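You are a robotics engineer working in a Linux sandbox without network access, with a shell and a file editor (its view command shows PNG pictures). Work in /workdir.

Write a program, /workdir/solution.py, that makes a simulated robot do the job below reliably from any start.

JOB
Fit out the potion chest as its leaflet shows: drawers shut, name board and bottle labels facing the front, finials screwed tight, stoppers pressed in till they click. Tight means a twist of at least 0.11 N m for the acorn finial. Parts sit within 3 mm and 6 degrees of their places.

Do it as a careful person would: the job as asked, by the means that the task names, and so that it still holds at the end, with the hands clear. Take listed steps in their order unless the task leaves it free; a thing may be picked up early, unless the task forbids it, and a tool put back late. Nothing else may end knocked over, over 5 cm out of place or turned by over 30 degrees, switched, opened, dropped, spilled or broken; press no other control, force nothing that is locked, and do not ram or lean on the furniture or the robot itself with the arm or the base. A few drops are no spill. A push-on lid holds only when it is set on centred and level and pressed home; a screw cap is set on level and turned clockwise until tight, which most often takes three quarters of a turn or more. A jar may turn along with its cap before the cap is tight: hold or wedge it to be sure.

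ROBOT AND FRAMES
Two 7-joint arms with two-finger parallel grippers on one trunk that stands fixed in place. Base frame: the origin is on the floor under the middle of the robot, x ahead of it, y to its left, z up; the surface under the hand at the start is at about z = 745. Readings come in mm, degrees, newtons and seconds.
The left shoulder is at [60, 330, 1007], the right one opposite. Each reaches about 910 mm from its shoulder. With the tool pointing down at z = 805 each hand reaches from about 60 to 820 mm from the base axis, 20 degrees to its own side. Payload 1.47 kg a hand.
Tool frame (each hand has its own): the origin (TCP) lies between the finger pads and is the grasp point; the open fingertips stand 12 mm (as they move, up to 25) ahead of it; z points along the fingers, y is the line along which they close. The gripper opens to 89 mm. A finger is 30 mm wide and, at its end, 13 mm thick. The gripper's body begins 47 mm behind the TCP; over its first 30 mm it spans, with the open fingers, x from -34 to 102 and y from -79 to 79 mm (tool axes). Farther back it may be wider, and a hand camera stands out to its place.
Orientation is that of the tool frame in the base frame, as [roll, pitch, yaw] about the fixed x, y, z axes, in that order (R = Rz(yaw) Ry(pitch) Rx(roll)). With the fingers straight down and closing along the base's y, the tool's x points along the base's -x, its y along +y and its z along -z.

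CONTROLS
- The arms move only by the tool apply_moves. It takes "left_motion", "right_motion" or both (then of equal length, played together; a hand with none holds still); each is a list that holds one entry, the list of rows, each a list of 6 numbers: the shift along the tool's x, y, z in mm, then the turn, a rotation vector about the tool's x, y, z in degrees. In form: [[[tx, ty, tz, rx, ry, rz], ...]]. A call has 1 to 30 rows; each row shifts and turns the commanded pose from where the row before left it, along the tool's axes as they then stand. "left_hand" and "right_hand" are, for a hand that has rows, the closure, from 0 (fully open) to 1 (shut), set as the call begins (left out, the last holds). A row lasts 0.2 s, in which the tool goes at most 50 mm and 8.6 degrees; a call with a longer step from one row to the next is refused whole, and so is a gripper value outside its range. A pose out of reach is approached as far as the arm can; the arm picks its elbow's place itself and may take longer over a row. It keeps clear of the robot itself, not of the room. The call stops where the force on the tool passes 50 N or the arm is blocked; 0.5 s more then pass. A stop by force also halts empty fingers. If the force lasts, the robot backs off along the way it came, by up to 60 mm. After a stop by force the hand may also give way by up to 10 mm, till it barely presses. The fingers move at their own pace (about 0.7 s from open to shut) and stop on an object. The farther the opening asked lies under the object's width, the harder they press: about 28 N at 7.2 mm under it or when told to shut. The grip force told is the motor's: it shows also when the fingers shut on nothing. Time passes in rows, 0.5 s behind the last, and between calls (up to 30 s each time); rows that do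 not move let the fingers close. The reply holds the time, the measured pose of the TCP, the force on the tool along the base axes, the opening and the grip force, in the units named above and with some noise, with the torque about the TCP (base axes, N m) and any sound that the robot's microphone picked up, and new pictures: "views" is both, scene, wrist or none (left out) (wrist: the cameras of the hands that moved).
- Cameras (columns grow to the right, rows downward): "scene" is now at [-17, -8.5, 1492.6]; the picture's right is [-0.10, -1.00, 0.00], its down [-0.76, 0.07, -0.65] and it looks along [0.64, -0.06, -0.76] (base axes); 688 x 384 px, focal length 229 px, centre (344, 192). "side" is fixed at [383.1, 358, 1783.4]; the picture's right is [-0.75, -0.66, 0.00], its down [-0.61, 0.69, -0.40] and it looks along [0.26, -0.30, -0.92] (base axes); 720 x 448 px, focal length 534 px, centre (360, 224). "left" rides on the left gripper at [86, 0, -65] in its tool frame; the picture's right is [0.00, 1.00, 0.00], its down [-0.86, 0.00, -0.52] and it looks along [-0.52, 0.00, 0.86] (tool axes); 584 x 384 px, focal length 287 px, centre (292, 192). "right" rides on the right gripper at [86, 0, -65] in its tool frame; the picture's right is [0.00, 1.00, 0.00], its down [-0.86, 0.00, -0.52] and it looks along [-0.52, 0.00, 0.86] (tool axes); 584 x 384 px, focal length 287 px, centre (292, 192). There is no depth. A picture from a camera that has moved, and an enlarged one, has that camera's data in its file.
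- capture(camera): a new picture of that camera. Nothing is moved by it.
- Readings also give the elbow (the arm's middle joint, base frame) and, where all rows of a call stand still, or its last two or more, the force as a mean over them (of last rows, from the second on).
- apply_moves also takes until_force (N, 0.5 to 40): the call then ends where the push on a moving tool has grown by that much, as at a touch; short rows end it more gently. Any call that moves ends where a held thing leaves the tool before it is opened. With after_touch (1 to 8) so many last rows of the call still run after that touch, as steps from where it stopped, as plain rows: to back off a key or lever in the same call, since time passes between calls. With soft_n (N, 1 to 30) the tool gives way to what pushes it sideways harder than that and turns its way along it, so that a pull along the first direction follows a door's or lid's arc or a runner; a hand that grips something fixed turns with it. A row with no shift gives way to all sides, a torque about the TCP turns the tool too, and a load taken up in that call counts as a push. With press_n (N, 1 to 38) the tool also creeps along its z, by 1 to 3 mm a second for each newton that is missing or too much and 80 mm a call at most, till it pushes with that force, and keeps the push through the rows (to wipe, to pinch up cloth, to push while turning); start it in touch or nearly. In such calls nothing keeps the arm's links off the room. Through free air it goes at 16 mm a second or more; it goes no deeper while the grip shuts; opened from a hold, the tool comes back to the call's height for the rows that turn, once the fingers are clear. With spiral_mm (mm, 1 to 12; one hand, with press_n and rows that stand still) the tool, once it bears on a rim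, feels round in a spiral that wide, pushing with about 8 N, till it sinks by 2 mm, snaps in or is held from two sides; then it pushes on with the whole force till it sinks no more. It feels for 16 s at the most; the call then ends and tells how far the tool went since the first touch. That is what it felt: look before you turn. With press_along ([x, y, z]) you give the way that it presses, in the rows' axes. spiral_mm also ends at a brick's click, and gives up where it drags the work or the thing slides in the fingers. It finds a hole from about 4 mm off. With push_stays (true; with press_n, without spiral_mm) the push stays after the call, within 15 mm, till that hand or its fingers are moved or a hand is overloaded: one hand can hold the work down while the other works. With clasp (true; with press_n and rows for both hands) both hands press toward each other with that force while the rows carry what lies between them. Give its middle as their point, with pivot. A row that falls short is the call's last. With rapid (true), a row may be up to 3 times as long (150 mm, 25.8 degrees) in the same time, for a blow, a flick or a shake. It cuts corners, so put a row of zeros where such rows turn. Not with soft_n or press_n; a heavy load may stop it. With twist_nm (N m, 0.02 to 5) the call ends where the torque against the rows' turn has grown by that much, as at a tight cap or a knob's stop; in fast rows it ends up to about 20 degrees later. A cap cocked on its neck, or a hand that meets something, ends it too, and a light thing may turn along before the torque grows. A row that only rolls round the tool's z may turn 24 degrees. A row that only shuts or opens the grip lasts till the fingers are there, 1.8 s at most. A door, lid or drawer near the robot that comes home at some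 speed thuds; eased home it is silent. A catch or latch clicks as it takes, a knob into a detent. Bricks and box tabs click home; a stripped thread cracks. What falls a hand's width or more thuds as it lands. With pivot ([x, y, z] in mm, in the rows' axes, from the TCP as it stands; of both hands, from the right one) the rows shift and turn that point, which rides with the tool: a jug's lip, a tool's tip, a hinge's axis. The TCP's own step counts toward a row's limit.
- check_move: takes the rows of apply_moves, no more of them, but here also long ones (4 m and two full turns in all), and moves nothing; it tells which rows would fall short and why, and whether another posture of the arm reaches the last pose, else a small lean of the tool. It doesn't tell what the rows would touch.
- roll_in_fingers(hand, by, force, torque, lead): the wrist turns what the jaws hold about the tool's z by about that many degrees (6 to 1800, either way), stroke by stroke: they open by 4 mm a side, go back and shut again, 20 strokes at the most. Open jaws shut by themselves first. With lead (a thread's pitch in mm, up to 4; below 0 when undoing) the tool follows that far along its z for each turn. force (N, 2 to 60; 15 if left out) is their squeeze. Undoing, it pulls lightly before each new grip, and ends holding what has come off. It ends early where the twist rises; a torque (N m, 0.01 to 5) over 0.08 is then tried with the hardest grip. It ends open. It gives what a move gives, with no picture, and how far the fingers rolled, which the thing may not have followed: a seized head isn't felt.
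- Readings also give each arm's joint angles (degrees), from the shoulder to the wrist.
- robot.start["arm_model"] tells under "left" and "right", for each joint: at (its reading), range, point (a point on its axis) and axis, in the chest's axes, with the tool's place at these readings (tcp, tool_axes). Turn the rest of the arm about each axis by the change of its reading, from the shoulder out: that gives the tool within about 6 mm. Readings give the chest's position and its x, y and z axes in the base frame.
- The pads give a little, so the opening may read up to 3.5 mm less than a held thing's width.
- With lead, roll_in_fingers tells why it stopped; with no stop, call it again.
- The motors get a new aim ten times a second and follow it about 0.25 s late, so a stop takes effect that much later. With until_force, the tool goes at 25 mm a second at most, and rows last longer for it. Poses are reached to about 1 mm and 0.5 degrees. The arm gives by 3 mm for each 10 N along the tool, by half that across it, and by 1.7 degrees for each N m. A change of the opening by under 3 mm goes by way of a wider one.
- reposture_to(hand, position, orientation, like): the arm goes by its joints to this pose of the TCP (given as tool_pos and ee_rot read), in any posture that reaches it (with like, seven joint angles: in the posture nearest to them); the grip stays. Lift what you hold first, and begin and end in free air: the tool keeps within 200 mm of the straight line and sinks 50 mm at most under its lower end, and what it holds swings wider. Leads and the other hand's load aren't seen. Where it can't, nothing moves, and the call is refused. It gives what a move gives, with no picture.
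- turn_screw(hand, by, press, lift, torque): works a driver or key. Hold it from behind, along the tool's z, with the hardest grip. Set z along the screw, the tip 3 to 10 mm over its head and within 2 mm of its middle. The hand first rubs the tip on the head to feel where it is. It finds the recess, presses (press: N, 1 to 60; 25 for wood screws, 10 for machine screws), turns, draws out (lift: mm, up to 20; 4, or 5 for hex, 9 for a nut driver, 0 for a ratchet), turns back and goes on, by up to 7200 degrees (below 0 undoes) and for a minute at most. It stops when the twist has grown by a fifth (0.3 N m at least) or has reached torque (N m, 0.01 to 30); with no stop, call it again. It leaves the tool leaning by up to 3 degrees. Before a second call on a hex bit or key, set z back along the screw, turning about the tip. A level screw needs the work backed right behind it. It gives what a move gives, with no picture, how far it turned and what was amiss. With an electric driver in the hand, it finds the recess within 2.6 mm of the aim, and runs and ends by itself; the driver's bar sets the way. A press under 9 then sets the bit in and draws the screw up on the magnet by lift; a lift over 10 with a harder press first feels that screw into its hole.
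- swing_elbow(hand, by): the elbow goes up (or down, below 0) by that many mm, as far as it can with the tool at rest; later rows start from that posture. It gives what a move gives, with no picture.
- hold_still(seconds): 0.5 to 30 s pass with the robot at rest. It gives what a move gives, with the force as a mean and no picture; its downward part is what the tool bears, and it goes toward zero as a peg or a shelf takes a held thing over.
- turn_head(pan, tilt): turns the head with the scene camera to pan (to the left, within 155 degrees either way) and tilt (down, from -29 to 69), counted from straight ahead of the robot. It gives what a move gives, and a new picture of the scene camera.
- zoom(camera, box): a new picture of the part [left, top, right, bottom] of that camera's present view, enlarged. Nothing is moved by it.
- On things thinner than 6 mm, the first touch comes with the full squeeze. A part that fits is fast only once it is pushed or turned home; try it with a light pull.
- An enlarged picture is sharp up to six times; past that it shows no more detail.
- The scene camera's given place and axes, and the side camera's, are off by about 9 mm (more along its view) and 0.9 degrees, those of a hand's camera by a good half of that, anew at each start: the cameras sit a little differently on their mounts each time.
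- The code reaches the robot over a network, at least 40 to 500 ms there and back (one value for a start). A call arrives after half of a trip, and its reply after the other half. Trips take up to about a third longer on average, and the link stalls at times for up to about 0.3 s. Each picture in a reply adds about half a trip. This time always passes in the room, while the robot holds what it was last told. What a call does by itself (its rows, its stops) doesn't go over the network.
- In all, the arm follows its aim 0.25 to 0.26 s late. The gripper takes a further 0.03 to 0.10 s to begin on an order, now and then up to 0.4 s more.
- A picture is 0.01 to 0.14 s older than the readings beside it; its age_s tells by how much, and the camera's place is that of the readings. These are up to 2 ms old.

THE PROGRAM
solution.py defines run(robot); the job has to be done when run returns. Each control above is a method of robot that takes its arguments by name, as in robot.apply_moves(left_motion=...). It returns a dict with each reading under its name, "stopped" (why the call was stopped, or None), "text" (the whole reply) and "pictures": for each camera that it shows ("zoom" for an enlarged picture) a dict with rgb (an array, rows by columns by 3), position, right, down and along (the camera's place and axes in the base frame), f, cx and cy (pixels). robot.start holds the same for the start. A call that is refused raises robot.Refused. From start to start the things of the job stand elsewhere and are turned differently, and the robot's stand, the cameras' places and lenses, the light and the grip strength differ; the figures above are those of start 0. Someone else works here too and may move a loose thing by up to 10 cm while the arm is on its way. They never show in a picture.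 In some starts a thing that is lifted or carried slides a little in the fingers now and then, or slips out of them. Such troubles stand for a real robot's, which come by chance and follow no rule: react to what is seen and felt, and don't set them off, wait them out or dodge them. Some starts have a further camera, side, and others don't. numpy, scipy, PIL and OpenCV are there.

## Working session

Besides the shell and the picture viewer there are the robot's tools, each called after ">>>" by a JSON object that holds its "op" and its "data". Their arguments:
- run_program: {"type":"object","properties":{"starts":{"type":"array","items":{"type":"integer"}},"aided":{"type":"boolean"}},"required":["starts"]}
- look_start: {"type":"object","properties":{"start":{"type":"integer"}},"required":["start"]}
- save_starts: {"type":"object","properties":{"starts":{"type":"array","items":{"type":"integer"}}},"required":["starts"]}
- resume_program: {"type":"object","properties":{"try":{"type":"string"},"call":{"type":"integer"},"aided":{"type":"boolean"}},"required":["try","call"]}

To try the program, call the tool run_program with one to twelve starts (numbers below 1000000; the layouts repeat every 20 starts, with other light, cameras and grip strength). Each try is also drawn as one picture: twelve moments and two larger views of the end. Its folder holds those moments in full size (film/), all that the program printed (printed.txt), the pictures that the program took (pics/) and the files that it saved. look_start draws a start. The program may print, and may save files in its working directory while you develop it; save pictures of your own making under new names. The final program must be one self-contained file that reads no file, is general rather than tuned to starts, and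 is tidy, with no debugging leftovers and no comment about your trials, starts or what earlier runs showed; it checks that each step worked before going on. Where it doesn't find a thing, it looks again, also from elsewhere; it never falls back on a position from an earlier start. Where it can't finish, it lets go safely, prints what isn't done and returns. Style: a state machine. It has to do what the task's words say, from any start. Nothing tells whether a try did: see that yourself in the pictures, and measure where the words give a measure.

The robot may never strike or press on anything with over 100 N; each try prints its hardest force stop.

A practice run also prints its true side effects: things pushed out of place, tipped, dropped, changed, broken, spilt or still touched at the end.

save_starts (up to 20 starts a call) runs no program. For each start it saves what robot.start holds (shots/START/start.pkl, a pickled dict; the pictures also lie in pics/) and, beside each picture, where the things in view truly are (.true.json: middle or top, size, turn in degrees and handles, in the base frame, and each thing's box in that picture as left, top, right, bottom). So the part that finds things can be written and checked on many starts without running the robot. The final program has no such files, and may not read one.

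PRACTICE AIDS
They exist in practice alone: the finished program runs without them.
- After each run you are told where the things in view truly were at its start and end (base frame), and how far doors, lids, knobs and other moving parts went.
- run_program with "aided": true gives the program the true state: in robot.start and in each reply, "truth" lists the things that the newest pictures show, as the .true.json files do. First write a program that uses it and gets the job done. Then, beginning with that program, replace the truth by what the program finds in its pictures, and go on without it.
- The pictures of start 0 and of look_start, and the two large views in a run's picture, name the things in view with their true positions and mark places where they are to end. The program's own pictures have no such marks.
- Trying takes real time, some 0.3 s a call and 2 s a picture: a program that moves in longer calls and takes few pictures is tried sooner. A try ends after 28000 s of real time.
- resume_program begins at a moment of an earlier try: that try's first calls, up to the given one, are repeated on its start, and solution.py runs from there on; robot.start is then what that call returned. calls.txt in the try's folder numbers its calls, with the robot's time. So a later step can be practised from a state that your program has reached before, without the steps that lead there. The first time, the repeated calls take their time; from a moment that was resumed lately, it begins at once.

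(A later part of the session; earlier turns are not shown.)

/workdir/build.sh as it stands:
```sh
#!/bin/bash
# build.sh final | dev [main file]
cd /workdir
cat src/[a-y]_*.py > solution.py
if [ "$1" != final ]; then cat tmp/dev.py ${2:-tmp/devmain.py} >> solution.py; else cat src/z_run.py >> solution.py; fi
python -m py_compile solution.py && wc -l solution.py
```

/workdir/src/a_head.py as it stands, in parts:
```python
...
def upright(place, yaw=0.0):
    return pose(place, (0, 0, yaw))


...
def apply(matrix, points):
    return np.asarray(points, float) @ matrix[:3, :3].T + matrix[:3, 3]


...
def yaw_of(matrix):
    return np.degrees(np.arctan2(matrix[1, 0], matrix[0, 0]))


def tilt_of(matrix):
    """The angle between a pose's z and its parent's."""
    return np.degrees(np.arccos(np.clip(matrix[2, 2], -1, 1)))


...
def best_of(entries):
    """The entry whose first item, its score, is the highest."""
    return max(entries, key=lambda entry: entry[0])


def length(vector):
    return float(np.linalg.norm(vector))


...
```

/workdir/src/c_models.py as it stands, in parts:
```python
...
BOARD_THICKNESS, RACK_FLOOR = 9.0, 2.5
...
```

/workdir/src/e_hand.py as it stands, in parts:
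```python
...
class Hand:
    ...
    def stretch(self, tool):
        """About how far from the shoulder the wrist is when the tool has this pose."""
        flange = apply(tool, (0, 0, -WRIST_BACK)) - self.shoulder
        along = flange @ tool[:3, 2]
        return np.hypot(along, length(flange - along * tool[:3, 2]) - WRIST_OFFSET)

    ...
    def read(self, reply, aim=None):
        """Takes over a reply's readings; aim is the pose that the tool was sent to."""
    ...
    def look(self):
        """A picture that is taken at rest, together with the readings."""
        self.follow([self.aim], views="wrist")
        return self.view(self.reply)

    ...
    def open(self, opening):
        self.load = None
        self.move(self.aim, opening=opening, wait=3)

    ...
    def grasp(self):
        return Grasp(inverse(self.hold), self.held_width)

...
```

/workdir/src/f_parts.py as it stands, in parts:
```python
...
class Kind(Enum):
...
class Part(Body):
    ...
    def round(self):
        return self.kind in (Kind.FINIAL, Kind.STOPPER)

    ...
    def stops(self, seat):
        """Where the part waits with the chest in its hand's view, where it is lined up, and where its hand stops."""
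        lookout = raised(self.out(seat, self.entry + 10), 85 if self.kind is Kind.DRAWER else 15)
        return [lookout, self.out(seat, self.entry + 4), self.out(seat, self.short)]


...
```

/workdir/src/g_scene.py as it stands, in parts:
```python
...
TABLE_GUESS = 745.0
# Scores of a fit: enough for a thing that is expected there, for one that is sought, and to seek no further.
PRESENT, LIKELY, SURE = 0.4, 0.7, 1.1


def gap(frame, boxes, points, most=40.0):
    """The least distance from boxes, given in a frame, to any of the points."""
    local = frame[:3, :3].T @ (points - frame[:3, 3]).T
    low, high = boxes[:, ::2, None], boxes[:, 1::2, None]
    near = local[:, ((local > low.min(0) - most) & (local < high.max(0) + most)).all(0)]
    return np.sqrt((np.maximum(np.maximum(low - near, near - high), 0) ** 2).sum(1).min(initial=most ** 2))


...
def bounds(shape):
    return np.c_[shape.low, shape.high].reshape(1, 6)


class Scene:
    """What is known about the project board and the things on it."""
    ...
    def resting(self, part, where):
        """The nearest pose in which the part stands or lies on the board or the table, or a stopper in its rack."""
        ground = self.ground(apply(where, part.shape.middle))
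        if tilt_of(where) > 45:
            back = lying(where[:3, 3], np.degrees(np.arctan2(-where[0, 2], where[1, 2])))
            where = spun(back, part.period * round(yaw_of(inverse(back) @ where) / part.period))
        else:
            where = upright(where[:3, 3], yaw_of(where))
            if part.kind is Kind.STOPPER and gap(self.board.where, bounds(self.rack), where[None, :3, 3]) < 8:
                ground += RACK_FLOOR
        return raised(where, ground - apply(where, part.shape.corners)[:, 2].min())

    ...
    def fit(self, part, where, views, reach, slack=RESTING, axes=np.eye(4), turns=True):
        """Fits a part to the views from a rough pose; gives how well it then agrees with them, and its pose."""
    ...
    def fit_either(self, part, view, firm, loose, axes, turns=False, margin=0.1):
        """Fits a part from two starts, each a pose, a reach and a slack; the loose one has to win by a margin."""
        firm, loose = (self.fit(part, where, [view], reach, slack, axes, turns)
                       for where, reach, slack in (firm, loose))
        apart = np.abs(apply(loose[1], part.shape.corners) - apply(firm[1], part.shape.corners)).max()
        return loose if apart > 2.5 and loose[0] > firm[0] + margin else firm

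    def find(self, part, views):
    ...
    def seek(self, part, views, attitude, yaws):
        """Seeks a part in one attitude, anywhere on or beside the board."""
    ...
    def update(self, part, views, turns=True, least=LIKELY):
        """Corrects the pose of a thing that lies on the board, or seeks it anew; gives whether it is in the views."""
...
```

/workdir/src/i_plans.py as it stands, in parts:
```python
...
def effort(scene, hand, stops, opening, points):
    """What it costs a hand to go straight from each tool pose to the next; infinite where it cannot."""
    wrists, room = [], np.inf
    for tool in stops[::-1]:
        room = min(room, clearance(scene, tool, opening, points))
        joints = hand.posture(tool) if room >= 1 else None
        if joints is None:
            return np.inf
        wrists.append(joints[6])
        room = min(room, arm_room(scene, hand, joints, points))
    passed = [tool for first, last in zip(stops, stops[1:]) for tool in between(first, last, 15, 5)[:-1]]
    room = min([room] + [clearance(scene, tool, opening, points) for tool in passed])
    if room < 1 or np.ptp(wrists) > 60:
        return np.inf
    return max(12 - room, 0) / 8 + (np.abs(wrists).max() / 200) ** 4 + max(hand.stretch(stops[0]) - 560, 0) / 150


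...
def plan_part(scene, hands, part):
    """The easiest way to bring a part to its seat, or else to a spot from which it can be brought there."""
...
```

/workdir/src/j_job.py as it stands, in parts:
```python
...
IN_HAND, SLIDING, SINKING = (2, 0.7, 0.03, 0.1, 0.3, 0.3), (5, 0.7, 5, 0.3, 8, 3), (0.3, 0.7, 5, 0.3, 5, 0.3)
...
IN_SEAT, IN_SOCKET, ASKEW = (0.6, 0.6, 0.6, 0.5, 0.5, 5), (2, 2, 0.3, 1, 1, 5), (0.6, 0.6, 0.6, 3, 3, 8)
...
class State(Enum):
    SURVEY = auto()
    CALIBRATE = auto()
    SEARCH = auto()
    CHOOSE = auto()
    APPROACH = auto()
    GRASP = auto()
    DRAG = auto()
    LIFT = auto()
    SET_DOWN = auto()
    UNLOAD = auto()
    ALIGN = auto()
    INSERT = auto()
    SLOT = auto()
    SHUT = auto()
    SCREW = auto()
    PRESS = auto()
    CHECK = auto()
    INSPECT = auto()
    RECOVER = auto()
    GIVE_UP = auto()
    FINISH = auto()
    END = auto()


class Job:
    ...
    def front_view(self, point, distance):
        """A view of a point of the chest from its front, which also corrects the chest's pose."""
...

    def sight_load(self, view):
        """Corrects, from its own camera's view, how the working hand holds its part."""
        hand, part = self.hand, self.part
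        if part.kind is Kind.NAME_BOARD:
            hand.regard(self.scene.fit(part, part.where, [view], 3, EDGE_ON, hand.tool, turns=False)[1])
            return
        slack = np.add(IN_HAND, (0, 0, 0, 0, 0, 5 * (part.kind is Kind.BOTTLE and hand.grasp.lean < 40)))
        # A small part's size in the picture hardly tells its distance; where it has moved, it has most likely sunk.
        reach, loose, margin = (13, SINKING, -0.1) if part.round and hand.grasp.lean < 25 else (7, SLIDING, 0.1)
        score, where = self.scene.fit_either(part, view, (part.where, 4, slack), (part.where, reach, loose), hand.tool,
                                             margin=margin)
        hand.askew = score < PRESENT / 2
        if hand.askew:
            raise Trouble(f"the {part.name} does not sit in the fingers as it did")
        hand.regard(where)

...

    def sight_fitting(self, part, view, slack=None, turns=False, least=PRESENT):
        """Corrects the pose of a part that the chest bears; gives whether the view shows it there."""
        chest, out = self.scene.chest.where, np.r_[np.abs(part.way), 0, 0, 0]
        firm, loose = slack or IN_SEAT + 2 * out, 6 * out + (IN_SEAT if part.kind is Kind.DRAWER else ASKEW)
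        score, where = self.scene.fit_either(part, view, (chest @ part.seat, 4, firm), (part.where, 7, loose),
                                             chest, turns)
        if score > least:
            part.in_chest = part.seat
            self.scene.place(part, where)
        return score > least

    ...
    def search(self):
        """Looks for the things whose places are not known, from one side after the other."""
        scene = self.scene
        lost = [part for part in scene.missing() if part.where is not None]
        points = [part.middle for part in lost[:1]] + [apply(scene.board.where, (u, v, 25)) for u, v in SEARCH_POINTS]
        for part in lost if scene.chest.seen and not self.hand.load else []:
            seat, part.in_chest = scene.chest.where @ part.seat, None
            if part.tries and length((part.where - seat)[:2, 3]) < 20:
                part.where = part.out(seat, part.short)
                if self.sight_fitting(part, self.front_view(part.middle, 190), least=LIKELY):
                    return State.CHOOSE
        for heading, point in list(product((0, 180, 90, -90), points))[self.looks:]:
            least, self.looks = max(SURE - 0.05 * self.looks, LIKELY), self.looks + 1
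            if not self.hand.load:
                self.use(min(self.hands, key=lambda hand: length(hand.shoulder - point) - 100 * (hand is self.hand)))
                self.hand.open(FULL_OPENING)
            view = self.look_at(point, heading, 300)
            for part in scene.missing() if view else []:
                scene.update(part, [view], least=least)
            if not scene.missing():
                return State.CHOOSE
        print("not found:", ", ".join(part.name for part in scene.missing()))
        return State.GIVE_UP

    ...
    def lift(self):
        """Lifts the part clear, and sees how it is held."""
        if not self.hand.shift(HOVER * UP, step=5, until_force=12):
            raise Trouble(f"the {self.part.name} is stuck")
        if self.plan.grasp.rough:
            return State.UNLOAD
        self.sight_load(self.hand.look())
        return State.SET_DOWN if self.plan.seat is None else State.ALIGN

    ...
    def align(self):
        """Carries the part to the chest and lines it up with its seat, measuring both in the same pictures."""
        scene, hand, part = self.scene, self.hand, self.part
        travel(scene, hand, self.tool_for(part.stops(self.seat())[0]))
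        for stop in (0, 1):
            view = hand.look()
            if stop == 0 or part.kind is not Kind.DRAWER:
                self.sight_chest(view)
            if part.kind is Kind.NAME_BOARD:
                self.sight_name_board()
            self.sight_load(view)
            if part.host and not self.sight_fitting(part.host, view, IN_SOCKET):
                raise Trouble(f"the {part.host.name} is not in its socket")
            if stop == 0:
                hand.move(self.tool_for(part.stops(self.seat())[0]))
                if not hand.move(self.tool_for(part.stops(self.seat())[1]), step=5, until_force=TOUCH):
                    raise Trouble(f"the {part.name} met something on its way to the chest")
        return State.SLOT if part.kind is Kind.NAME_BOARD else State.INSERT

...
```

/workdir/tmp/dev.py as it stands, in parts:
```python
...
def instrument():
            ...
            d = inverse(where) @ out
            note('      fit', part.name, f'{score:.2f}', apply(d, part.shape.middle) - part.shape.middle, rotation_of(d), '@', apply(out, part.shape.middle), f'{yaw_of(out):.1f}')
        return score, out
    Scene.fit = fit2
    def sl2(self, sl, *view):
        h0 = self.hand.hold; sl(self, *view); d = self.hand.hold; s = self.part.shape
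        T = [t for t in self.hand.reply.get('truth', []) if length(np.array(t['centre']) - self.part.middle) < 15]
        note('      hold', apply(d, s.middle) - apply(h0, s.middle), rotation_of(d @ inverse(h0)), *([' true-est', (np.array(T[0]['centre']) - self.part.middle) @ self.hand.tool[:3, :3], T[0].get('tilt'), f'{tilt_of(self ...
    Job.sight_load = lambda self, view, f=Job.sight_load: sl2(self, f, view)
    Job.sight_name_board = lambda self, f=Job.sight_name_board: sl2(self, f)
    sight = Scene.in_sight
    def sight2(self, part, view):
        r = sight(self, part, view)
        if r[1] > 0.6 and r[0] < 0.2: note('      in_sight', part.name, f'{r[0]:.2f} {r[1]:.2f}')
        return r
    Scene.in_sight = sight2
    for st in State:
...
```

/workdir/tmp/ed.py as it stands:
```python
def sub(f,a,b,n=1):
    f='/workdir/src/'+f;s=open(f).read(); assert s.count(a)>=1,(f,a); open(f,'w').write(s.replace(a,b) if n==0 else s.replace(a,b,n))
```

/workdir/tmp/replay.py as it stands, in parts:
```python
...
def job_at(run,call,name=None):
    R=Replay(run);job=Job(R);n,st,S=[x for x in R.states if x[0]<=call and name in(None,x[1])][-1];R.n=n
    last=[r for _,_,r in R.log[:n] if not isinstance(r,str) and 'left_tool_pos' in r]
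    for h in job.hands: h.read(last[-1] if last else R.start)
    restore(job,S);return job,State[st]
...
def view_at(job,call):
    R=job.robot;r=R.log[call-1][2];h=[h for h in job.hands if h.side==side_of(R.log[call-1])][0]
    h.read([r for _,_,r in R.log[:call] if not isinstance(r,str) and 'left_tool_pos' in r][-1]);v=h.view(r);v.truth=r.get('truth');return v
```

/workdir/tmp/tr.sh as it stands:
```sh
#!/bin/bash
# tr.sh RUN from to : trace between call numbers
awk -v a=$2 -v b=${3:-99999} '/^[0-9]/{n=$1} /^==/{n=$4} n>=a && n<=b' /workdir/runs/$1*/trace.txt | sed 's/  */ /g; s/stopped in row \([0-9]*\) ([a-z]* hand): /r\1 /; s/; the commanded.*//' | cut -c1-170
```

```bash
cd /workdir/tmp; cat holds.py; cat lib.py; cat > t41.py <<'E'
from replay import *
for run,call,stn in (('039_start167',144,'LIFT'),('039_start167',146,'ALIGN'),('039_start159',147,'ALIGN')):
    job,st=job_at(run,call-1,stn); v=view_at(job,call); p=job.part; h=job.hand
    T=[t for t in v.truth if 'drawer' in t['name'] and length(np.array(t['centre'])-p.middle)<40][0]
    print(run,call,T['centre'],T['tilt'])
    w=p.where
    for reach in (7,7,7,7):
        s,w=job.scene.fit(p,w,[v],reach,SLIDING,h.tool,False); print('  ',reach,round(s,2),apply(w,p.shape.middle)-T['centre'],round(tilt_of(w),1))
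    w=p.where
    for reach in (14,7):
        s,w=job.scene.fit(p,w,[v],reach,SLIDING,h.tool,False); print('  ',reach,round(s,2),apply(w,p.shape.middle)-T['centre'],round(tilt_of(w),1))
E
python t41.py; sed -n '/^def refine/,/^def /p' ../src/d_vision.py
```

```text
import re,sys,glob,numpy as np
for f in sorted(glob.glob(f'/workdir/runs/{sys.argv[1]}*/trace.txt')):
    st='';N=0
    for l in open(f):
        if l.startswith('=='): st=' '.join(l.split()[1:-3]).replace('call ','')
        if l.startswith('      hold'):
            v=[np.array(x.split(),float) for x in re.findall(r'\[(.*?)\]',l)];N+=1
            tl=l.split(']')[-1].split()
            big=np.abs(v[0]).max()>1.6 or abs(v[1][1])>1.5 or (len(v)>2 and (np.abs(v[2]).max()>2.4 or abs(int(tl[0])-int(tl[1]))>2))
            if big and ('name' not in st or len(sys.argv)>2): print(f.split('/')[-2][9:],st,v[0].round(1),round(v[1][1],1),'T',v[2].round(1) if len(v)>2 else '',*tl)
import glob,pickle,json,sys,os,time
for _f in sorted(glob.glob('/workdir/src/[a-y]_*.py')): exec(compile(open(_f).read(),_f,'exec'),globals())
np.set_printoptions(precision=2,suppress=True,linewidth=200)
sys.path.insert(0,'/workdir/tmp')
CAM=np.eye(4);CAM[:3,:3]=np.array([[0,1,0],[-.8555,0,-.5177],[-.5177,0,.8555]]).T;CAM[:3,3]=(86,0,-65)
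SH={'potion chest':chest_shape(),'potions name board':name_board_shape(),'acorn finial':finial_shape(),'cork stopper':stopper_shape()}
for c in('pink','cream','blue'): SH[c+' chest drawer']=drawer_shape(c)
for c in BOTTLES: SH[c+' potion bottle']=bottle_shape(c)
def mkview(p,eye,w=89):
    v=View(p,eye);v.tool=v.nominal@inverse(CAM);v.blinds=[Body(finger_shape(round(w)),v.tool)];return v
def truebodies(T):
    out=[]
    for t in T:
        if t['name'] in SH and not t.get('tilt'):
            s=SH[t['name']];W=upright((0,0,0),t['yaw']);W[:3,3]=np.array(t['centre'])-apply(W,s.middle)
            if abs(W[2,3]-754.3)<1.5: W[2,3]=754.3
            b=Body(s,W);b.name=t['name'];out.append(b)
    return out
def overlay(v,bodies,others=(),k=2):
    im=cv2.resize(np.uint8(np.clip(v.image,0,255)),None,fx=k,fy=k,interpolation=cv2.INTER_CUBIC)
    for b in bodies:
        P,n,f,w=match_edges(b,v,[o for o in (*bodies,*others) if o is not b],2)
        U=v.project(apply(b.where,P))
        for u,e,ww in zip(U,np.abs(((U-f)*n).sum(1)),w):
            cv2.circle(im,(int(u[0]*k),int(u[1]*k)),1 if k>1 else 0,(0,255,0) if e<.9 and ww>.05 else (255,0,0),-1)
    return im
def show(ims,cols=2,name='m.png'):
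    ims=list(ims)+[ims[0]*0]*(-len(ims)%cols)
    cv2.imwrite('/workdir/tmp/'+name,np.vstack([np.hstack(ims[i:i+cols]) for i in range(0,len(ims),cols)])[...,::-1])
PAL=np.array([(200,170,110),(150,150,160),(0,0,0),(130,85,40),(40,130,40),(255,255,210),(255,150,190),(40,90,255),(255,220,0),(150,0,220),(0,220,220),(255,120,0),(220,0,0),(90,30,30)])
def classes(v):
    P=colour_table()[v.cells];return np.uint8(P@PAL[:P.shape[-1]]+(1-P.sum(-1,keepdims=True))*np.array([255,255,255]))
class Refused(Exception): pass
def logviews(run):
    "views of a logged run in order: (call number, side, view); hands"
    start,log=pickle.load(open(f'/workdir/runs/{run}/log.pkl','rb'))
    class R: pass
    R.start=start;H={k:Hand(R,k) for k in('left','right')};V=[]
    for i,(n,kw,r) in enumerate(log):
        if isinstance(r,str): continue
        if n=='capture' and kw['camera'] in H: v=H[kw['camera']].view(r);v.side=kw['camera'];v.call=i+1;v.truth=r.get('truth');v.opening=H[v.side].opening;V.append(v)
        elif 'left_tool_pos' in r: [h.read(r) for h in H.values()]
    return H,V
def errors(sc,T):
    E=[]
    for p in sc.things():
        b=min(T,key=lambda t:length(t['centre']-p.middle));E.append([*(p.middle-b['centre']),0 if p.round else wrap(yaw_of(p.where)-b['yaw'])])
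    return np.array(E)
039_start167 144 [379.0, -64.0, 826.0] 0
   7 0.8 [0.6  0.77 8.58] 5.3
   7 0.95 [ 1.41 -0.17  2.59] 5.0
   7 0.95 [ 1.41 -0.17  2.61] 5.0
   7 0.95 [ 1.41 -0.17  2.62] 5.0
   14 0.96 [ 1.41 -0.16  2.61] 5.0
   7 0.95 [ 1.41 -0.17  2.59] 5.0
039_start167 146 [438.0, -226.0, 866.0] 5
   7 0.84 [-1.74  0.92  2.79] 0.1
   7 1.17 [0.46 0.11 0.8 ] 6.4
   7 1.24 [0.46 0.11 0.81] 6.5
   7 1.24 [0.47 0.12 0.81] 6.5
   14 0.86 [-1.74  0.91  2.57] 0.1
   7 1.21 [0.46 0.1  0.8 ] 6.4
039_start159 147 [409.0, -287.0, 787.0] 4
   7 1.21 [-0.73  0.54  0.75] 4.0
   7 1.2 [-0.71  0.54  0.74] 3.9
   7 1.2 [-0.71  0.54  0.75] 3.9
   7 1.2 [-0.71  0.54  0.75] 3.9
   14 1.21 [-0.7   0.54  0.75] 3.9
   7 1.21 [-0.7   0.54  0.74] 3.9
def refine(bodies, views, others=(), slack=RESTING, axes=np.eye(4), reach=4.0, passes=4, eye=None):
    """Moves the bodies, and with eye also that camera's calibration, till their edges lie on the pictures'.

    slack tells how far each may shift along and turn about the given axes, and reach how far
    off (mm) they may be.  Gives for each body the share of its edge points that were found in place.
    """
    frame = axes[:3, :3]
    spread = np.r_[np.tile(slack, len(bodies)), (5, 5, 5, 1, 1, 1, 0.3) if eye else np.full(7, 1e-6)]
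    moved = np.zeros(len(spread))
    for share in np.linspace(1, 0, passes) ** 1.5:
        rows, gaps, weights, widths, owners = [], [], [], [], []
        for (index, body), view in product(enumerate(bodies), views):
            search = np.clip(share * reach * view.scale(body.middle), 2, 30)
            rest = [other for other in (*bodies, *others) if other is not body]
            points, across, found, weight = match_edges(body, view, rest, search)
            world = apply(body.where, points)
            local = apply(inverse(view.camera), world)
            flat = (across * local[:, :2]).sum(1) / local[:, 2]
            slope = view.focal * np.c_[across, -flat] / local[:, 2:]
            push = slope @ view.camera[:3, :3].T
            row = np.zeros((len(points), len(spread)))
            twist = np.radians(np.cross(world - body.middle, push))
            row[:, 6 * index:6 * index + 6] = np.c_[push @ frame, twist @ frame]
            row[:, -7:] = np.c_[-slope, -np.radians(np.cross(local, slope)), view.focal * flat / 100]
            rows.append(row)
            gaps.append(((view.project(world) - found) * across).sum(1))
            weights.append(weight)
            widths.append(np.full(len(points), search / 4))
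            owners.append(np.full(len(points), index))
        rows, gaps, weights, widths, owners = map(np.concatenate, (rows, gaps, weights, widths, owners))
        step = np.zeros(len(spread))
        for loosen in (4, 2, 1.5, 1, 1, 1):
            trust = 0.3 * weights / (1 + ((gaps + rows @ step) / (loosen * widths)) ** 2)
            step = -np.linalg.solve(rows.T @ (rows * trust[:, None]) + np.diag(spread ** -2.0),
                                    rows.T @ (trust * gaps) + moved / spread ** 2)
        moved += step
        for body, change in zip(bodies, step[:-7].reshape(-1, 2, 3) @ frame.T):
            middle = body.middle
            body.where = pose(middle + change[0], change[1]) @ pose(-middle) @ body.where
        if eye:
            eye.mount = eye.mount @ pose(step[-7:-4], step[-4:-1])
            eye.lens *= 1 + step[-1] / 100
    in_place = (np.abs(gaps + rows @ step) < 0.9) & (weights > 0.05)
    return [in_place[owners == index].sum() / max((owners == index).sum(), 20) for index in range(len(bodies))]


def patches(shape, view, height, others):
```

```bash
cd /workdir/tmp; cp -r ../src src_bak7; cat ed.py; python - <<'E'
from ed import sub
sub('g_scene.py','''        """The nearest pose in which the part stands or lies on the board or the table, or a stopper in its rack."""
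        ground = self.ground(apply(where, part.shape.middle))
        if tilt_of(where) > 45:
''','''        """The nearest pose in which the part stands or lies on the board, the table or the stoppers' rack."""
        middle = apply(where, part.shape.middle)
        ground = self.ground(middle)
        off_rack = gap(self.board.where, bounds(self.rack), np.r_[middle[:2], self.level + 1][None])
        if tilt_of(where) > 45:
            ground += self.rack.high[2] * (off_rack < 1)
''')
sub('g_scene.py','''            where = upright(where[:3, 3], yaw_of(where))
            if part.kind is Kind.STOPPER and gap(self.board.where, bounds(self.rack), where[None, :3, 3]) < 8:
                ground += RACK_FLOOR
''','''            ground += RACK_FLOOR * (part.kind is Kind.STOPPER and off_rack < 8)
            where = upright(where[:3, 3], yaw_of(where))
''')
sub('g_scene.py','''        firm, loose = (self.fit(part, where, [view], reach, slack, axes, turns)
                       for where, reach, slack in (firm, loose))
        apart = np.abs(apply(loose[1], part.shape.corners) - apply(firm[1], part.shape.corners)).max()
        return loose if apart > 2.5 and loose[0] > firm[0] + margin else firm
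''','''        def fit(where, reach, slack):
            return self.fit(part, where, [view], reach, slack, axes, turns)

        def apart(first, second):
            return np.abs(apply(first, part.shape.corners) - apply(second, part.shape.corners)).max()

        held, moved = fit(*firm), fit(*loose)
        if apart(moved[1], loose[0]) > 5:
            moved = best_of([moved, fit(moved[1], *loose[1:])])
        return moved if apart(moved[1], held[1]) > 2.5 and moved[0] > held[0] + margin else held
''')
sub('i_plans.py','''    return max(12 - room, 0) / 8 + (np.abs(wrists).max() / 200) ** 4 + max(hand.stretch(stops[0]) - 560, 0) / 150
''','''    wrist, stretch = np.abs(wrists).max(), hand.stretch(stops[0])
    return max(12 - room, 0) / 8 + (wrist / 200) ** 4 + max(wrist - 158, 0) / 20 + max(stretch - 560, 0) / 150
''')
E
cat > t42.py <<'E'
from replay import *
for call,stn in ((524,'SEARCH'),(527,'APPROACH')):
    job,st=job_at('039_start153',call-1,stn); v=view_at(job,call); p=job.part; sc=job.scene
    p.seen=False
    for att,y in ((upright,[0]),(lying,range(0,360,15))):
        s,w=sc.seek(p,[v],att,y); print(call,att.__name__,round(s,2),None if w is None else (apply(w,p.shape.middle),w[:3,2]))
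    print(sc.update(p,[v]),p.middle,p.fallen)
    t=time.time(); pl=plan_part(sc,job.hands,p); print(time.time()-t, pl and (pl.hand.side,pl.grasp.lean,pl.grasp.rough,pl.seat is None, pl.spot))
E
python t42.py
```

```text
def sub(f,a,b,n=1):
    f='/workdir/src/'+f;s=open(f).read(); assert s.count(a)>=1,(f,a); open(f,'w').write(s.replace(a,b) if n==0 else s.replace(a,b,n))
524 upright 1.17 (array([ 330.07, -348.89,  769.9 ]), array([0., 0., 1.]))
524 lying 1.49 (array([ 331.33, -346.6 ,  776.55]), array([-0.65, -0.76,  0.  ]))
True [ 331.33 -346.6   776.55] True
2.1803767681121826 ('right', np.float64(59.999999999999986), False, False, None)
527 upright 1.02 (array([ 326.76, -350.04,  769.9 ]), array([-0.,  0.,  1.]))
527 lying 1.33 (array([ 330.63, -346.4 ,  776.55]), array([-0.61, -0.79,  0.  ]))
True [ 330.63 -346.4   776.55] True
1.8859412670135498 ('right', np.float64(59.999999999999986), False, False, None)
```

```bash
cd /workdir/tmp; python - <<'E'
from ed import sub
sub('g_scene.py','''# Scores of a fit: enough for a thing that is expected there, for one that is sought, and to seek no further.
PRESENT, LIKELY, SURE = 0.4, 0.7, 1.1
''','''# Scores of a fit: enough for a thing that is expected there, for one just lifted, for one that is sought,
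# for one in its seat, and to seek no further.
PRESENT, LIFTED, LIKELY, FITTED, SURE = 0.4, 0.5, 0.7, 0.9, 1.1
''')
sub('j_job.py','def sight_load(self, view):','def sight_load(self, view, least=PRESENT / 2):')
sub('j_job.py','hand.askew = score < PRESENT / 2','hand.askew = score < least')
sub('j_job.py','self.sight_load(self.hand.look())','self.sight_load(self.hand.look(), LIFTED)')
sub('j_job.py','def sight_fitting(self, part, view, slack=None, turns=False, least=PRESENT):','def sight_fitting(self, part, view, slack=None, turns=False, least=FITTED):')
sub('j_job.py','self.front_view(part.middle, 190), least=LIKELY):','self.front_view(part.middle, 190)):')
sub('j_job.py','self.sight_fitting(part.host, view, IN_SOCKET):','self.sight_fitting(part.host, view, IN_SOCKET, least=PRESENT):')
E
sed -i 's/Job.sight_load = lambda self, view, f=Job.sight_load: sl2(self, f, view)/Job.sight_load = lambda self, *view, f=Job.sight_load: sl2(self, f, *view)/' dev.py
cat > t43.py <<'E'
from replay import *
import re
new=Scene.fit_either
def old(self, part, view, firm, loose, axes, turns=False, margin=0.1):
    firm, loose = (self.fit(part, where, [view], reach, slack, axes, turns) for where, reach, slack in (firm, loose))
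    apart = np.abs(apply(loose[1], part.shape.corners) - apply(firm[1], part.shape.corners)).max()
    return loose if apart > 2.5 and loose[0] > firm[0] + margin else firm
for d in sorted(glob.glob('/workdir/runs/03[6-9]_*')):
    run=os.path.basename(d); L=open(d+'/trace.txt').read().split('\n'); st=None; todo=[]
    for i,l in enumerate(L):
        if l.startswith('=='): st=(l.split()[1],int(l.split()[3])); first=True
        m=re.match(r'(\d+) capture',l)
        if m: cap=int(m.group(1))
        if l.startswith('      hold') and st[0] in('LIFT','ALIGN','SET_DOWN') and first and 'name' not in L[i-1]:
            first=False
            v=[np.array(x.split(),float) for x in re.findall(r'\[(.*?)\]',L[i-1])]
            if length(v[0])>2.5 or length(v[1])>5: todo.append((st,cap))
    for (s,n),cap in todo:
        out=[]
        try:
          for f in (old,new):
            Scene.fit_either=f
            job,_=job_at(run,n,s); v=view_at(job,cap); p=job.part
            T=min(v.truth,key=lambda t:length(np.array(t['centre'])-p.middle))
            try: job.sight_load(v)
            except Trouble: pass
            out.append(((p.middle-T['centre']).round(1),round(tilt_of(p.where)),T.get('tilt')))
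        except Exception as e: print(run,cap,'ERR',repr(e)[:80]); continue
        if length(out[0][0]-out[1][0])>0.3: print(run,s,cap,p.name,out,flush=True)
E
time python t43.py
```

```text
036_start108 SET_DOWN 317 left finial [(array([-0.3, -0.5,  1. ]), 90, 93), (array([-0. ,  5.2, -6.4]), 81, 93)]
036_start108 LIFT 334 left finial [(array([-0.4,  0.1,  1.2]), 90, 93), (array([-0. ,  5.9, -6.3]), 81, 93)]
036_start108 LIFT 384 left finial [(array([-0. ,  2.8, -3. ]), 78, 92), (array([ 0.2,  4.6, -5.6]), 80, 92)]
036_start120 LIFT 293 left finial [(array([0.9, 0.4, 0.8]), 90, 93), (array([-6. ,  0.1, -9. ]), 83, 93)]
036_start120 SET_DOWN 336 left finial [(array([0.3, 0.2, 0.8]), 90, 93), (array([ -7.4,   0.1, -10.1]), 84, 93)]
036_start120 LIFT 351 left finial [(array([-4. , -0.1, -5.2]), 81, 93), (array([ -7.3,  -0.2, -10.2]), 84, 93)]
037_start124 LIFT 333 right finial [(array([-0.3,  4.6, -1.8]), 0, 1), (array([-0.8,  1.2,  4.5]), 9, 1)]
037_start128 SET_DOWN 270 left finial [(array([-0.4,  0.1,  0.2]), 4, 8), (array([-0.2, -0. , -1.5]), 9, 8)]
038_start131 LIFT 426 red bottle [(array([2. , 1.1, 3.5]), 8, 1), (array([2. , 1. , 2.1]), 6, 1)]
038_start136 LIFT 245 left finial [(array([-0.9,  1.3, -5.4]), 5, 0), (array([-0.9,  1.4, -6. ]), 6, 0)]
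038_start145 SET_DOWN 319 right finial [(array([-0. , -0.8, -4.7]), 5, 3), (array([ 0. , -0.9, -5. ]), 5, 3)]
038_start148 LIFT 331 right finial [(array([-0.2,  0.1,  0.9]), 90, 93), (array([ 11.3, -23.7,  -9.6]), 96, 93)]
038_start148 LIFT 449 teal bottle [(array([ 1.9, -1.2,  2.1]), 5, 1), (array([ 0.5, -0.7, -0.3]), 0, 1)]
038_start149 SET_DOWN 287 right finial [(array([-0.3,  1. , -0.7]), 0, 16), (array([-0.1,  1.7, -4.3]), 17, 16)]
039_start153 LIFT 363 orange bottle [(array([ 2.8, -0.7,  3. ]), 7, 0), (array([ 3.1, -0.7,  2.4]), 7, 0)]
039_start167 LIFT 144 cream drawer [(array([0.6, 0.8, 8.6]), 5, 0), (array([ 1.4, -0.2,  2.6]), 5, 0)]
039_start167 ALIGN 146 cream drawer [(array([-2.2, -0.3,  8.4]), 0, 5), (array([0.5, 0.1, 0.8]), 6, 5)]
039_start167 LIFT 458 orange bottle [(array([ 1.3, -0.3,  6.3]), 7, 3), (array([ 0. , -0.5,  5.9]), 4, 3)]
real	3m32.291s
user	3m16.500s
sys	0m6.882s
```

```bash
cd /workdir/tmp; python - <<'E'
from ed import sub
sub('g_scene.py','if apart(moved[1], loose[0]) > 5:','if apart(moved[1], loose[0]) > 5 and not part.round:')
E
cat resmain.py | head -c 600; echo; ls -la *.sh *.py | awk '{print $5,$9}' | tr '\n' ' '
```

```text
def dev_main(robot):
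    import base64, zlib
    def back(x):
        if isinstance(x, dict): return np.array(x['__a'], x['t']) if '__a' in x else {k: back(v) for k, v in x.items()}
        return [back(v) for v in x] if isinstance(x, list) else x
    start, last, S = back(pickle.loads(zlib.decompress(base64.b64decode("eJzNfQd8VcXWrw0LlkuzgUgoUkNIAxIInEPdwNB7CyEkJ400UkhCekhICAEChN6LSEdQFBQ4EVDBXhBF7L33chXLW2uvNWtODtzr/e5373uP7Q+Ws8uZ+a86M2tmiq5ZPu7cFfaf8Jr2+TXtq65Lz0hJTXVF1wyvuibDlZ1RM/HCVVdckRGf5Orh4+/nXz/RFZMRkZGSkhiRmpLew2dKcLdAv2Bfn8BgvyBfnwD/oBC/oHB6yOWKSEvJgEcCQuBFX3g7wNenc0D3UL9QfiIrLT4
```

```bash
cd /workdir/tmp; cut -c1-220 resume.py; head -5 ../runs/039_start153/calls.txt | cut -c1-150; sed -n '519,524p' ../runs/039_start153/calls.txt | cut -c1-150
```

```text
"resume.py RUN CALL [STATE]: builds a dev solution.py that goes on from the last state change at or before CALL"
import sys,glob,pickle,base64,zlib,os,numpy as np
d=glob.glob(f'/workdir/runs/{sys.argv[1]}*/')[0];start,log=pickle.load(open(d+'log.pkl','rb')) if os.path.exists(d+'log.pkl') else (pickle.load(open(f"/workdir/shots/{d.split('start')[1][:-1]}/start.pkl",'rb')),[]);state
n,st,S=[x for x in states if x[0]<=int(sys.argv[2]) and (len(sys.argv)<4 or x[1]==sys.argv[3])][-1]
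start=dict(start,pictures={k:dict(p,rgb=p['rgb'][::16,::16].copy()) for k,p in start['pictures'].items()});start.pop('truth',None)
last=[{k:v for k,v in r.items() if k not in('pictures','truth')} for _,_,r in log[:n] if not isinstance(r,str) and 'left_tool_pos' in r][-1] if log else None
def plain(x):
    if isinstance(x,np.ndarray): return {'__a':x.tolist(),'t':str(x.dtype)}
    if isinstance(x,np.generic): return x.item()
    if isinstance(x,dict): return {k:plain(v) for k,v in x.items()}
    if isinstance(x,(list,tuple)): return [plain(v) for v in x]
    return x
blob=base64.b64encode(zlib.compress(pickle.dumps(plain((start,last,S))))).decode()
open('/workdir/tmp/resmain.py','w').write(f'''def dev_main(robot):
    import base64, zlib
    def back(x):
        if isinstance(x, dict): return np.array(x['__a'], x['t']) if '__a' in x else {{k: back(v) for k, v in x.items()}}
        return [back(v) for v in x] if isinstance(x, list) else x
    start, last, S = back(pickle.loads(zlib.decompress(base64.b64decode("{blob}"))))
    last = last or {{k: v for k, v in robot.start.items() if k != 'pictures'}}; robot.start = start; robot.n = {n}; robot.log = [('past', {{}}, last)] * {n}
    job = Job(robot)
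    for h in job.hands: h.read(last)
    restore(job, S); left = [{os.environ.get('UNTIL', 99)}]; check = Job.check
    def check2(self):
        nxt = check(self); left[0] -= 1
        return nxt if left[0] > 0 else State.END
    Job.check = check2
    {os.environ.get('EXTRA', 'pass')}
    job.run(State.{st})
''')
os.system('/workdir/build.sh dev tmp/resmain.py');print('resume',os.path.basename(d[:-1]),'call',n,st)
1 1.9 s reposture_to
2 2.7 s apply_moves
3 4.7 s reposture_to
4 5.5 s apply_moves
5 22.0 s reposture_to
519 1347.6 s apply_moves
520 1350.1 s reposture_to
521 1351.7 s apply_moves
522 1353.9 s apply_moves
523 1358.3 s reposture_to
524 1359.1 s apply_moves
```

```bash
cd /workdir/tmp; python resume.py 039_start153 521 CHOOSE
```

```text
2322 solution.py
resume 039_start153 call 521 CHOOSE
```

>>> {"op": "resume_program", "data": {"try": "039_start153", "call": 521, "aided": true}}

```text
start 153: the program ran to its end; ended at 1488 s after 64 calls; force stops 0; side effects: none; picture: runs/040_start153/film.png
truly, at the start (base frame, mm): potion chest middle [574.0, -241.0, 854.0], turned -88.0 degrees; pink chest drawer middle [365.0, 48.0, 773.0], turned -88.0 degrees; cream chest drawer middle [368.0, -47.0, 773.0], turned -88.0 degrees; blue chest drawer middle [362.0, 143.0, 773.0], turned -88.0 degrees; potions name board middle [598.0, 50.0, 783.0], turned -88.0 degrees; purple potion bottle middle [505.0, 92.0, 789.0], turned -20.0 degrees; teal potion bottle middle [524.0, 8.0, 789.0], turned -118.0 degrees; orange potion bottle middle [520.0, 148.0, 789.0], turned -103.0 degrees; red potion bottle middle [459.0, -4.0, 789.0], turned -68.0 degrees; acorn finial middle [492.0, -88.0, 770.0], turned -25.0 degrees; acorn finial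 middle [571.0, -71.0, 770.0], turned 92.0 degrees; cork stopper middle [333.0, -158.0, 770.0], turned 92.0 degrees; cork stopper middle [335.0, -218.0, 770.0], turned 92.0 degrees; cork stopper middle [336.0, -278.0, 770.0], turned 92.0 degrees; cork stopper middle [338.0, -338.0, 770.0], turned 92.0 degrees; chest project board middle [467.0, -104.0, 755.0], turned -88.0 degrees
truly, at the end (base frame, mm): potion chest middle [575.0, -240.0, 854.0], turned -88.0 degrees; pink chest drawer middle [564.0, -175.0, 789.0], turned -88.0 degrees; cream chest drawer middle [567.0, -240.0, 789.0], turned -88.0 degrees; blue chest drawer middle [570.0, -306.0, 789.0], turned -88.0 degrees; potions name board middle [613.0, -240.0, 931.0], turned -88.0 degrees; purple potion bottle middle [558.0, -166.0, 853.0], turned -86.0 degrees; teal potion bottle middle [561.0, -216.0, 853.0], turned -90.0 degrees; orange potion bottle middle [563.0, -266.0, 853.0], turned -87.0 degrees; red potion bottle middle [564.0, -315.0, 853.0], turned -90.0 degrees; acorn finial middle [610.0, -141.0, 961.0], turned 63.0 degrees; acorn finial middle [617.0, -336.0, 961.0], turned -70.0 degrees; cork stopper middle [510.0, -155.0, 767.0], turned -30.0 degrees; cork stopper middle [563.0, -266.0, 892.0], turned -136.0 degrees; cork stopper middle [561.0, -216.0, 892.0], turned -101.0 degrees; cork stopper middle [564.0, -315.0, 892.0], turned -63.0 degrees; purple t-shirt middle [481.0, -588.0, 783.0]
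check: the purple bottle's stopper is not in the chest
there is no way to fit the purple bottle's stopper
not done: purple bottle's stopper
real 122 cpu 40 sim 1488 calls 585
```

```bash
cd /workdir/tmp; ./tr.sh 040_start153 0 | grep -v "fit " | cut -c1-150 | head -90; ls ../runs/040_start153/pics | head -30
```

```text
== CHOOSE call 521 red bottle's stopper right cpu 2
== SEARCH call 521 red bottle's stopper right cpu 2
522 1342s apply r [ 479.4 -326.3 936.1] F [0.1 0.5 0.3] w 89.1 J7 -89.7 
523 1348s repos r [ 330.5 -355.9 1070.6] F [ 0. 0.4 -0.1] w 89.1 J7 153.8 
524 capture right 
== CHOOSE call 524 red bottle's stopper right cpu 7
== APPROACH call 524 red bottle's stopper right cpu 7
525 1355s apply r [ 330.4 -355.8 1070.6] F [-0.2 -0.5 -0.2] w 44.9 J7 153.7 
526 1359s repos r [ 400.8 -332.3 870. ] F [-0.3 0. -0.2] w 44.9 J7 -0.9 
527 capture right 
== GRASP call 527 red bottle's stopper right cpu 7
528 1361s apply r [ 400.8 -332.4 870.1] F [ 0.2 0. -0.7] w 44.9 J7 -0.8 
529 1365s apply r [ 401. -331.7 791.3] F [-0.1 1.1 -0.4] w 44.9 J7 -1.1 3.0 
530 capture right [('cork stopper', [401.0, -332.0, 767.0], 133.0, 0)] 
531 1367s apply r [ 401.1 -331.7 791.6] F [ 0.5 -0.2 0.7] w 44.9 J7 -0.1 
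532 1369s apply r [ 401.1 -331.7 791.6] F [-0.1 0.2 0.4] w 20.3 J7 -0.1 
== LIFT call 532 red bottle's stopper right cpu 7
533 1372s apply r [ 400.6 -332.8 870.6] F [-0.3 -0.3 -0.2] w 20.3 J7 0.1 12 
534 capture right [('cork stopper', [401.0, -333.0, 846.0], 134.0, 0)] 
 hold [-0.08 -0.23 -0. ] [-0. 0.03 0. ] true-est [0.43 0.34 0.1 ] 0 0
== ALIGN call 534 red bottle's stopper right cpu 8
535 1374s repos r [ 400.7 -332.8 890.7] F [-0.1 -0.1 0.4] w 20.3 J7 0.1 
536 1378s repos r [ 563.6 -315.3 950.2] F [ 1. -1.7 0. ] w 20.3 J7 -160.1 
537 capture right [('acorn finial', [617.0, -336.0, 961.0], -70.0, 0), ('cork stopper', [564.0, -315.0, 926.0], -65.0, 0)] 
 hold [ 0.01 -0.05 -0. ] [0. 0.06 0. ] true-est [-0.18 0.45 0.3 ] 0 0
538 1381s apply r [ 563.6 -315.2 950.4] F [ 0.5 -0.1 -0.2] w 20.3 J7 -161.1 
539 1382s apply r [ 563.6 -315.2 930. ] F [-0.1 0. -0.2] w 20.3 J7 -161.1 3.0 
540 capture right [('cork stopper', [563.0, -266.0, 892.0], -136.0, 0), ('cork stopper', [564.0, -316.0, 906.0], -64.0, 0)] 
 hold [ 0.13 -0.01 -0. ] [0. 0.05 0. ] true-est [-0.69 -0.38 -0.3 ] 0 0
== INSERT call 540 red bottle's stopper right cpu 9
541 1385s apply r [ 563.6 -315.6 928.8] F [-0.6 -1. -1.1] w 20.3 J7 -161.1 
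542 1386s apply r [ 563.9 -314.5 928.5] F [ 0.7 -0.2 -0.3] w 20.3 J7 -161.5 
543 1388s apply r [ 564.3 -315.3 916.6] F [0.3 0.1 0.3] w 20.3 J7 -161.7 4.0 ['heard: snap', 'r10 TOUCH
== PRESS call 543 red bottle's stopper right cpu 9
544 1390s apply r [ 564.6 -315.1 916.7] F [ 0.5 -0.1 0.9] w 20.3 J7 -161.6 8 ['r7 TOUCH
545 1392s apply r [ 564.7 -315.2 916.7] F [ 0. -0.5 0.5] w 30.5 J7 -161.1 
546 1394s apply r [ 563.2 -315.9 960.9] F [ 0.5 0. -0.6] w 30.5 J7 -161.0 
== CHECK call 546 red bottle's stopper right cpu 9
547 1395s apply r [ 562.7 -315.6 961.4] F [-0.5 -0.1 0.2] w 88.8 J7 -161.0 
548 1396s repos r [ 562.7 -315.6 1001.4] F [-0.3 -0.3 -0.6] w 88.8 J7 -160.9 
549 1403s repos r [ 528.8 -328.8 1001.5] F [ 1.2 -0.4 -0.1] w 88.8 J7 151.1 
550 1404s repos r [ 529.2 -328.6 982.1] F [-0.1 0.3 0.6] w 88.8 J7 150.6 
551 capture right 
== CHOOSE call 551 red bottle's stopper right cpu 10
== INSPECT call 551 red bottle's stopper right cpu 10
552 1407s apply r [ 529.2 -328.8 982. ] F [-0.4 0.5 0. ] w 88.8 J7 150.6 
553 1414s repos r [ 499.8 -184.6 988.6] F [0.3 0.2 0.9] w 88.8 J7 -149.1 
554 capture right 
== CHECK call 554 purple bottle's stopper right cpu 12
555 1418s apply r [ 499.8 -184.7 988.6] F [ 0.2 -0.2 -0.6] w 88.8 J7 -149.1 
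556 1419s repos r [ 521.1 -164.4 982.6] F [0.3 0.1 0.8] w 88.8 J7 -151.5 
557 capture right 
 TROUBLE the purple bottle's stopper is not in the chest
== RECOVER call 557 purple bottle's stopper right cpu 12
== CHOOSE call 557 purple bottle's stopper right cpu 12
== SEARCH call 557 purple bottle's stopper right cpu 12
558 1422s apply r [ 520.8 -164.7 982.5] F [-0.3 -0.5 0.7] w 88.8 J7 -151.4 
559 1422s repos r [ 520.8 -164.7 982.5] F [-0.1 0.8 -0.2] w 88.8 J7 -151.4 
560 capture right 
561 1425s apply r [ 520.8 -164.7 982.5] F [ 0.8 -0.3 0.2] w 88.8 J7 -151.4 
562 1426s repos r [ 441.8 -162. 1059.1] F [ 0.1 -1. -0.1] w 88.8 J7 -147.8 
563 capture right 
564 1431s apply r [ 441.9 -162. 1059. ] F [ 0.3 -0.7 0.3] w 88.8 J7 -147.8 
565 1432s repos r [ 351.3 -122.1 945.4] F [ 0.1 -0.3 0.6] w 88.8 J7 -143.5 
566 capture right 
567 1438s apply r [ 351.3 -122. 945.4] F [ 0.5 -0.7 -0.3] w 88.8 J7 -143.6 
568 1439s repos r [345.2 57.7 945.2] F [0. 0.2 0.1] w 88.8 J7 -117.1 
569 capture right 
570 1442s apply r [345.8 56.4 945. ] F [-0.2 0.3 0.8] w 88.8 J7 -117.0 
571 1444s repos r [ 357. -249.4 945.3] F [-0.3 0.5 -1.4] w 88.8 J7 -141.4 
572 capture right 
573 1450s apply r [ 357.2 -248.9 945.5] F [-1.2 0.7 -1. ] w 88.8 J7 -141.3 
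574 1453s repos r [455.9 72.2 945.8] F [0.2 0.2 0.7] w 88.8 J7 -119.5 
575 capture right 
576 1456s apply r [455.4 73.9 945.6] F [-0.7 0.7 0.2] w 88.8 J7 -119.4 
577 1459s repos r [ 468.1 -243.1 946. ] F [0.2 0.1 0.1] w 88.8 J7 -144.4 
578 capture right 
579 1463s repos r [ 329.5 -489.8 1097.5] F [ 0.4 -0.1 0. ] w 88.8 J7 -130.0 
580 1465s apply l [ 329.8 490.5 1096.7] F [-0.9 -0.2 0.8] w 88.8 J7 -129.8 
581 1467s repos l [ 370.2 274.4 1020.5] F [ 1. 0.4 -0.1] w 88.8 J7 -119.3 
582 1469s repos l [242.7 89.4 946. ] F [-1. -0.3 -0.9] w 88.8 J7 -109.3 
583 capture left 
== CHOOSE call 583 purple bottle's stopper left cpu 27
== GIVE_UP call 583 purple bottle's stopper left cpu 39
== FINISH call 583 purple bottle's stopper left cpu 39
584 1486s repos l [ 369.7 275.8 1020.7] F [-0.1 -0.3 -1.1] w 88.8 J7 -119.3 
585 1488s repos l [ 329.4 490.3 1097.4] F [0.1 0.3 0.1] w 88.8 J7 -130.5 
577_right.json
577_right.png
580_right.json
580_right.png
583_right.json
583_right.png
587_right.json
587_right.png
590_right.json
590_right.png
594_right.json
594_right.png
605_right.json
605_right.png
608_right.json
608_right.png
611_right.json
611_right.png
614_right.json
614_right.png
617_right.json
617_right.png
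620_right.json
620_right.png
623_right.json
623_right.png
626_right.json
626_right.png
630_right.json
630_right.png
```

```bash
cd /workdir/tmp; python - <<'E'
import cv2,numpy as np
a=[cv2.imread(f'/workdir/runs/040_start153/pics/{n}_right.png') for n in (577,590)]
cv2.imwrite('pic.png',np.hstack(a))
E
```

```text
(no output)
```

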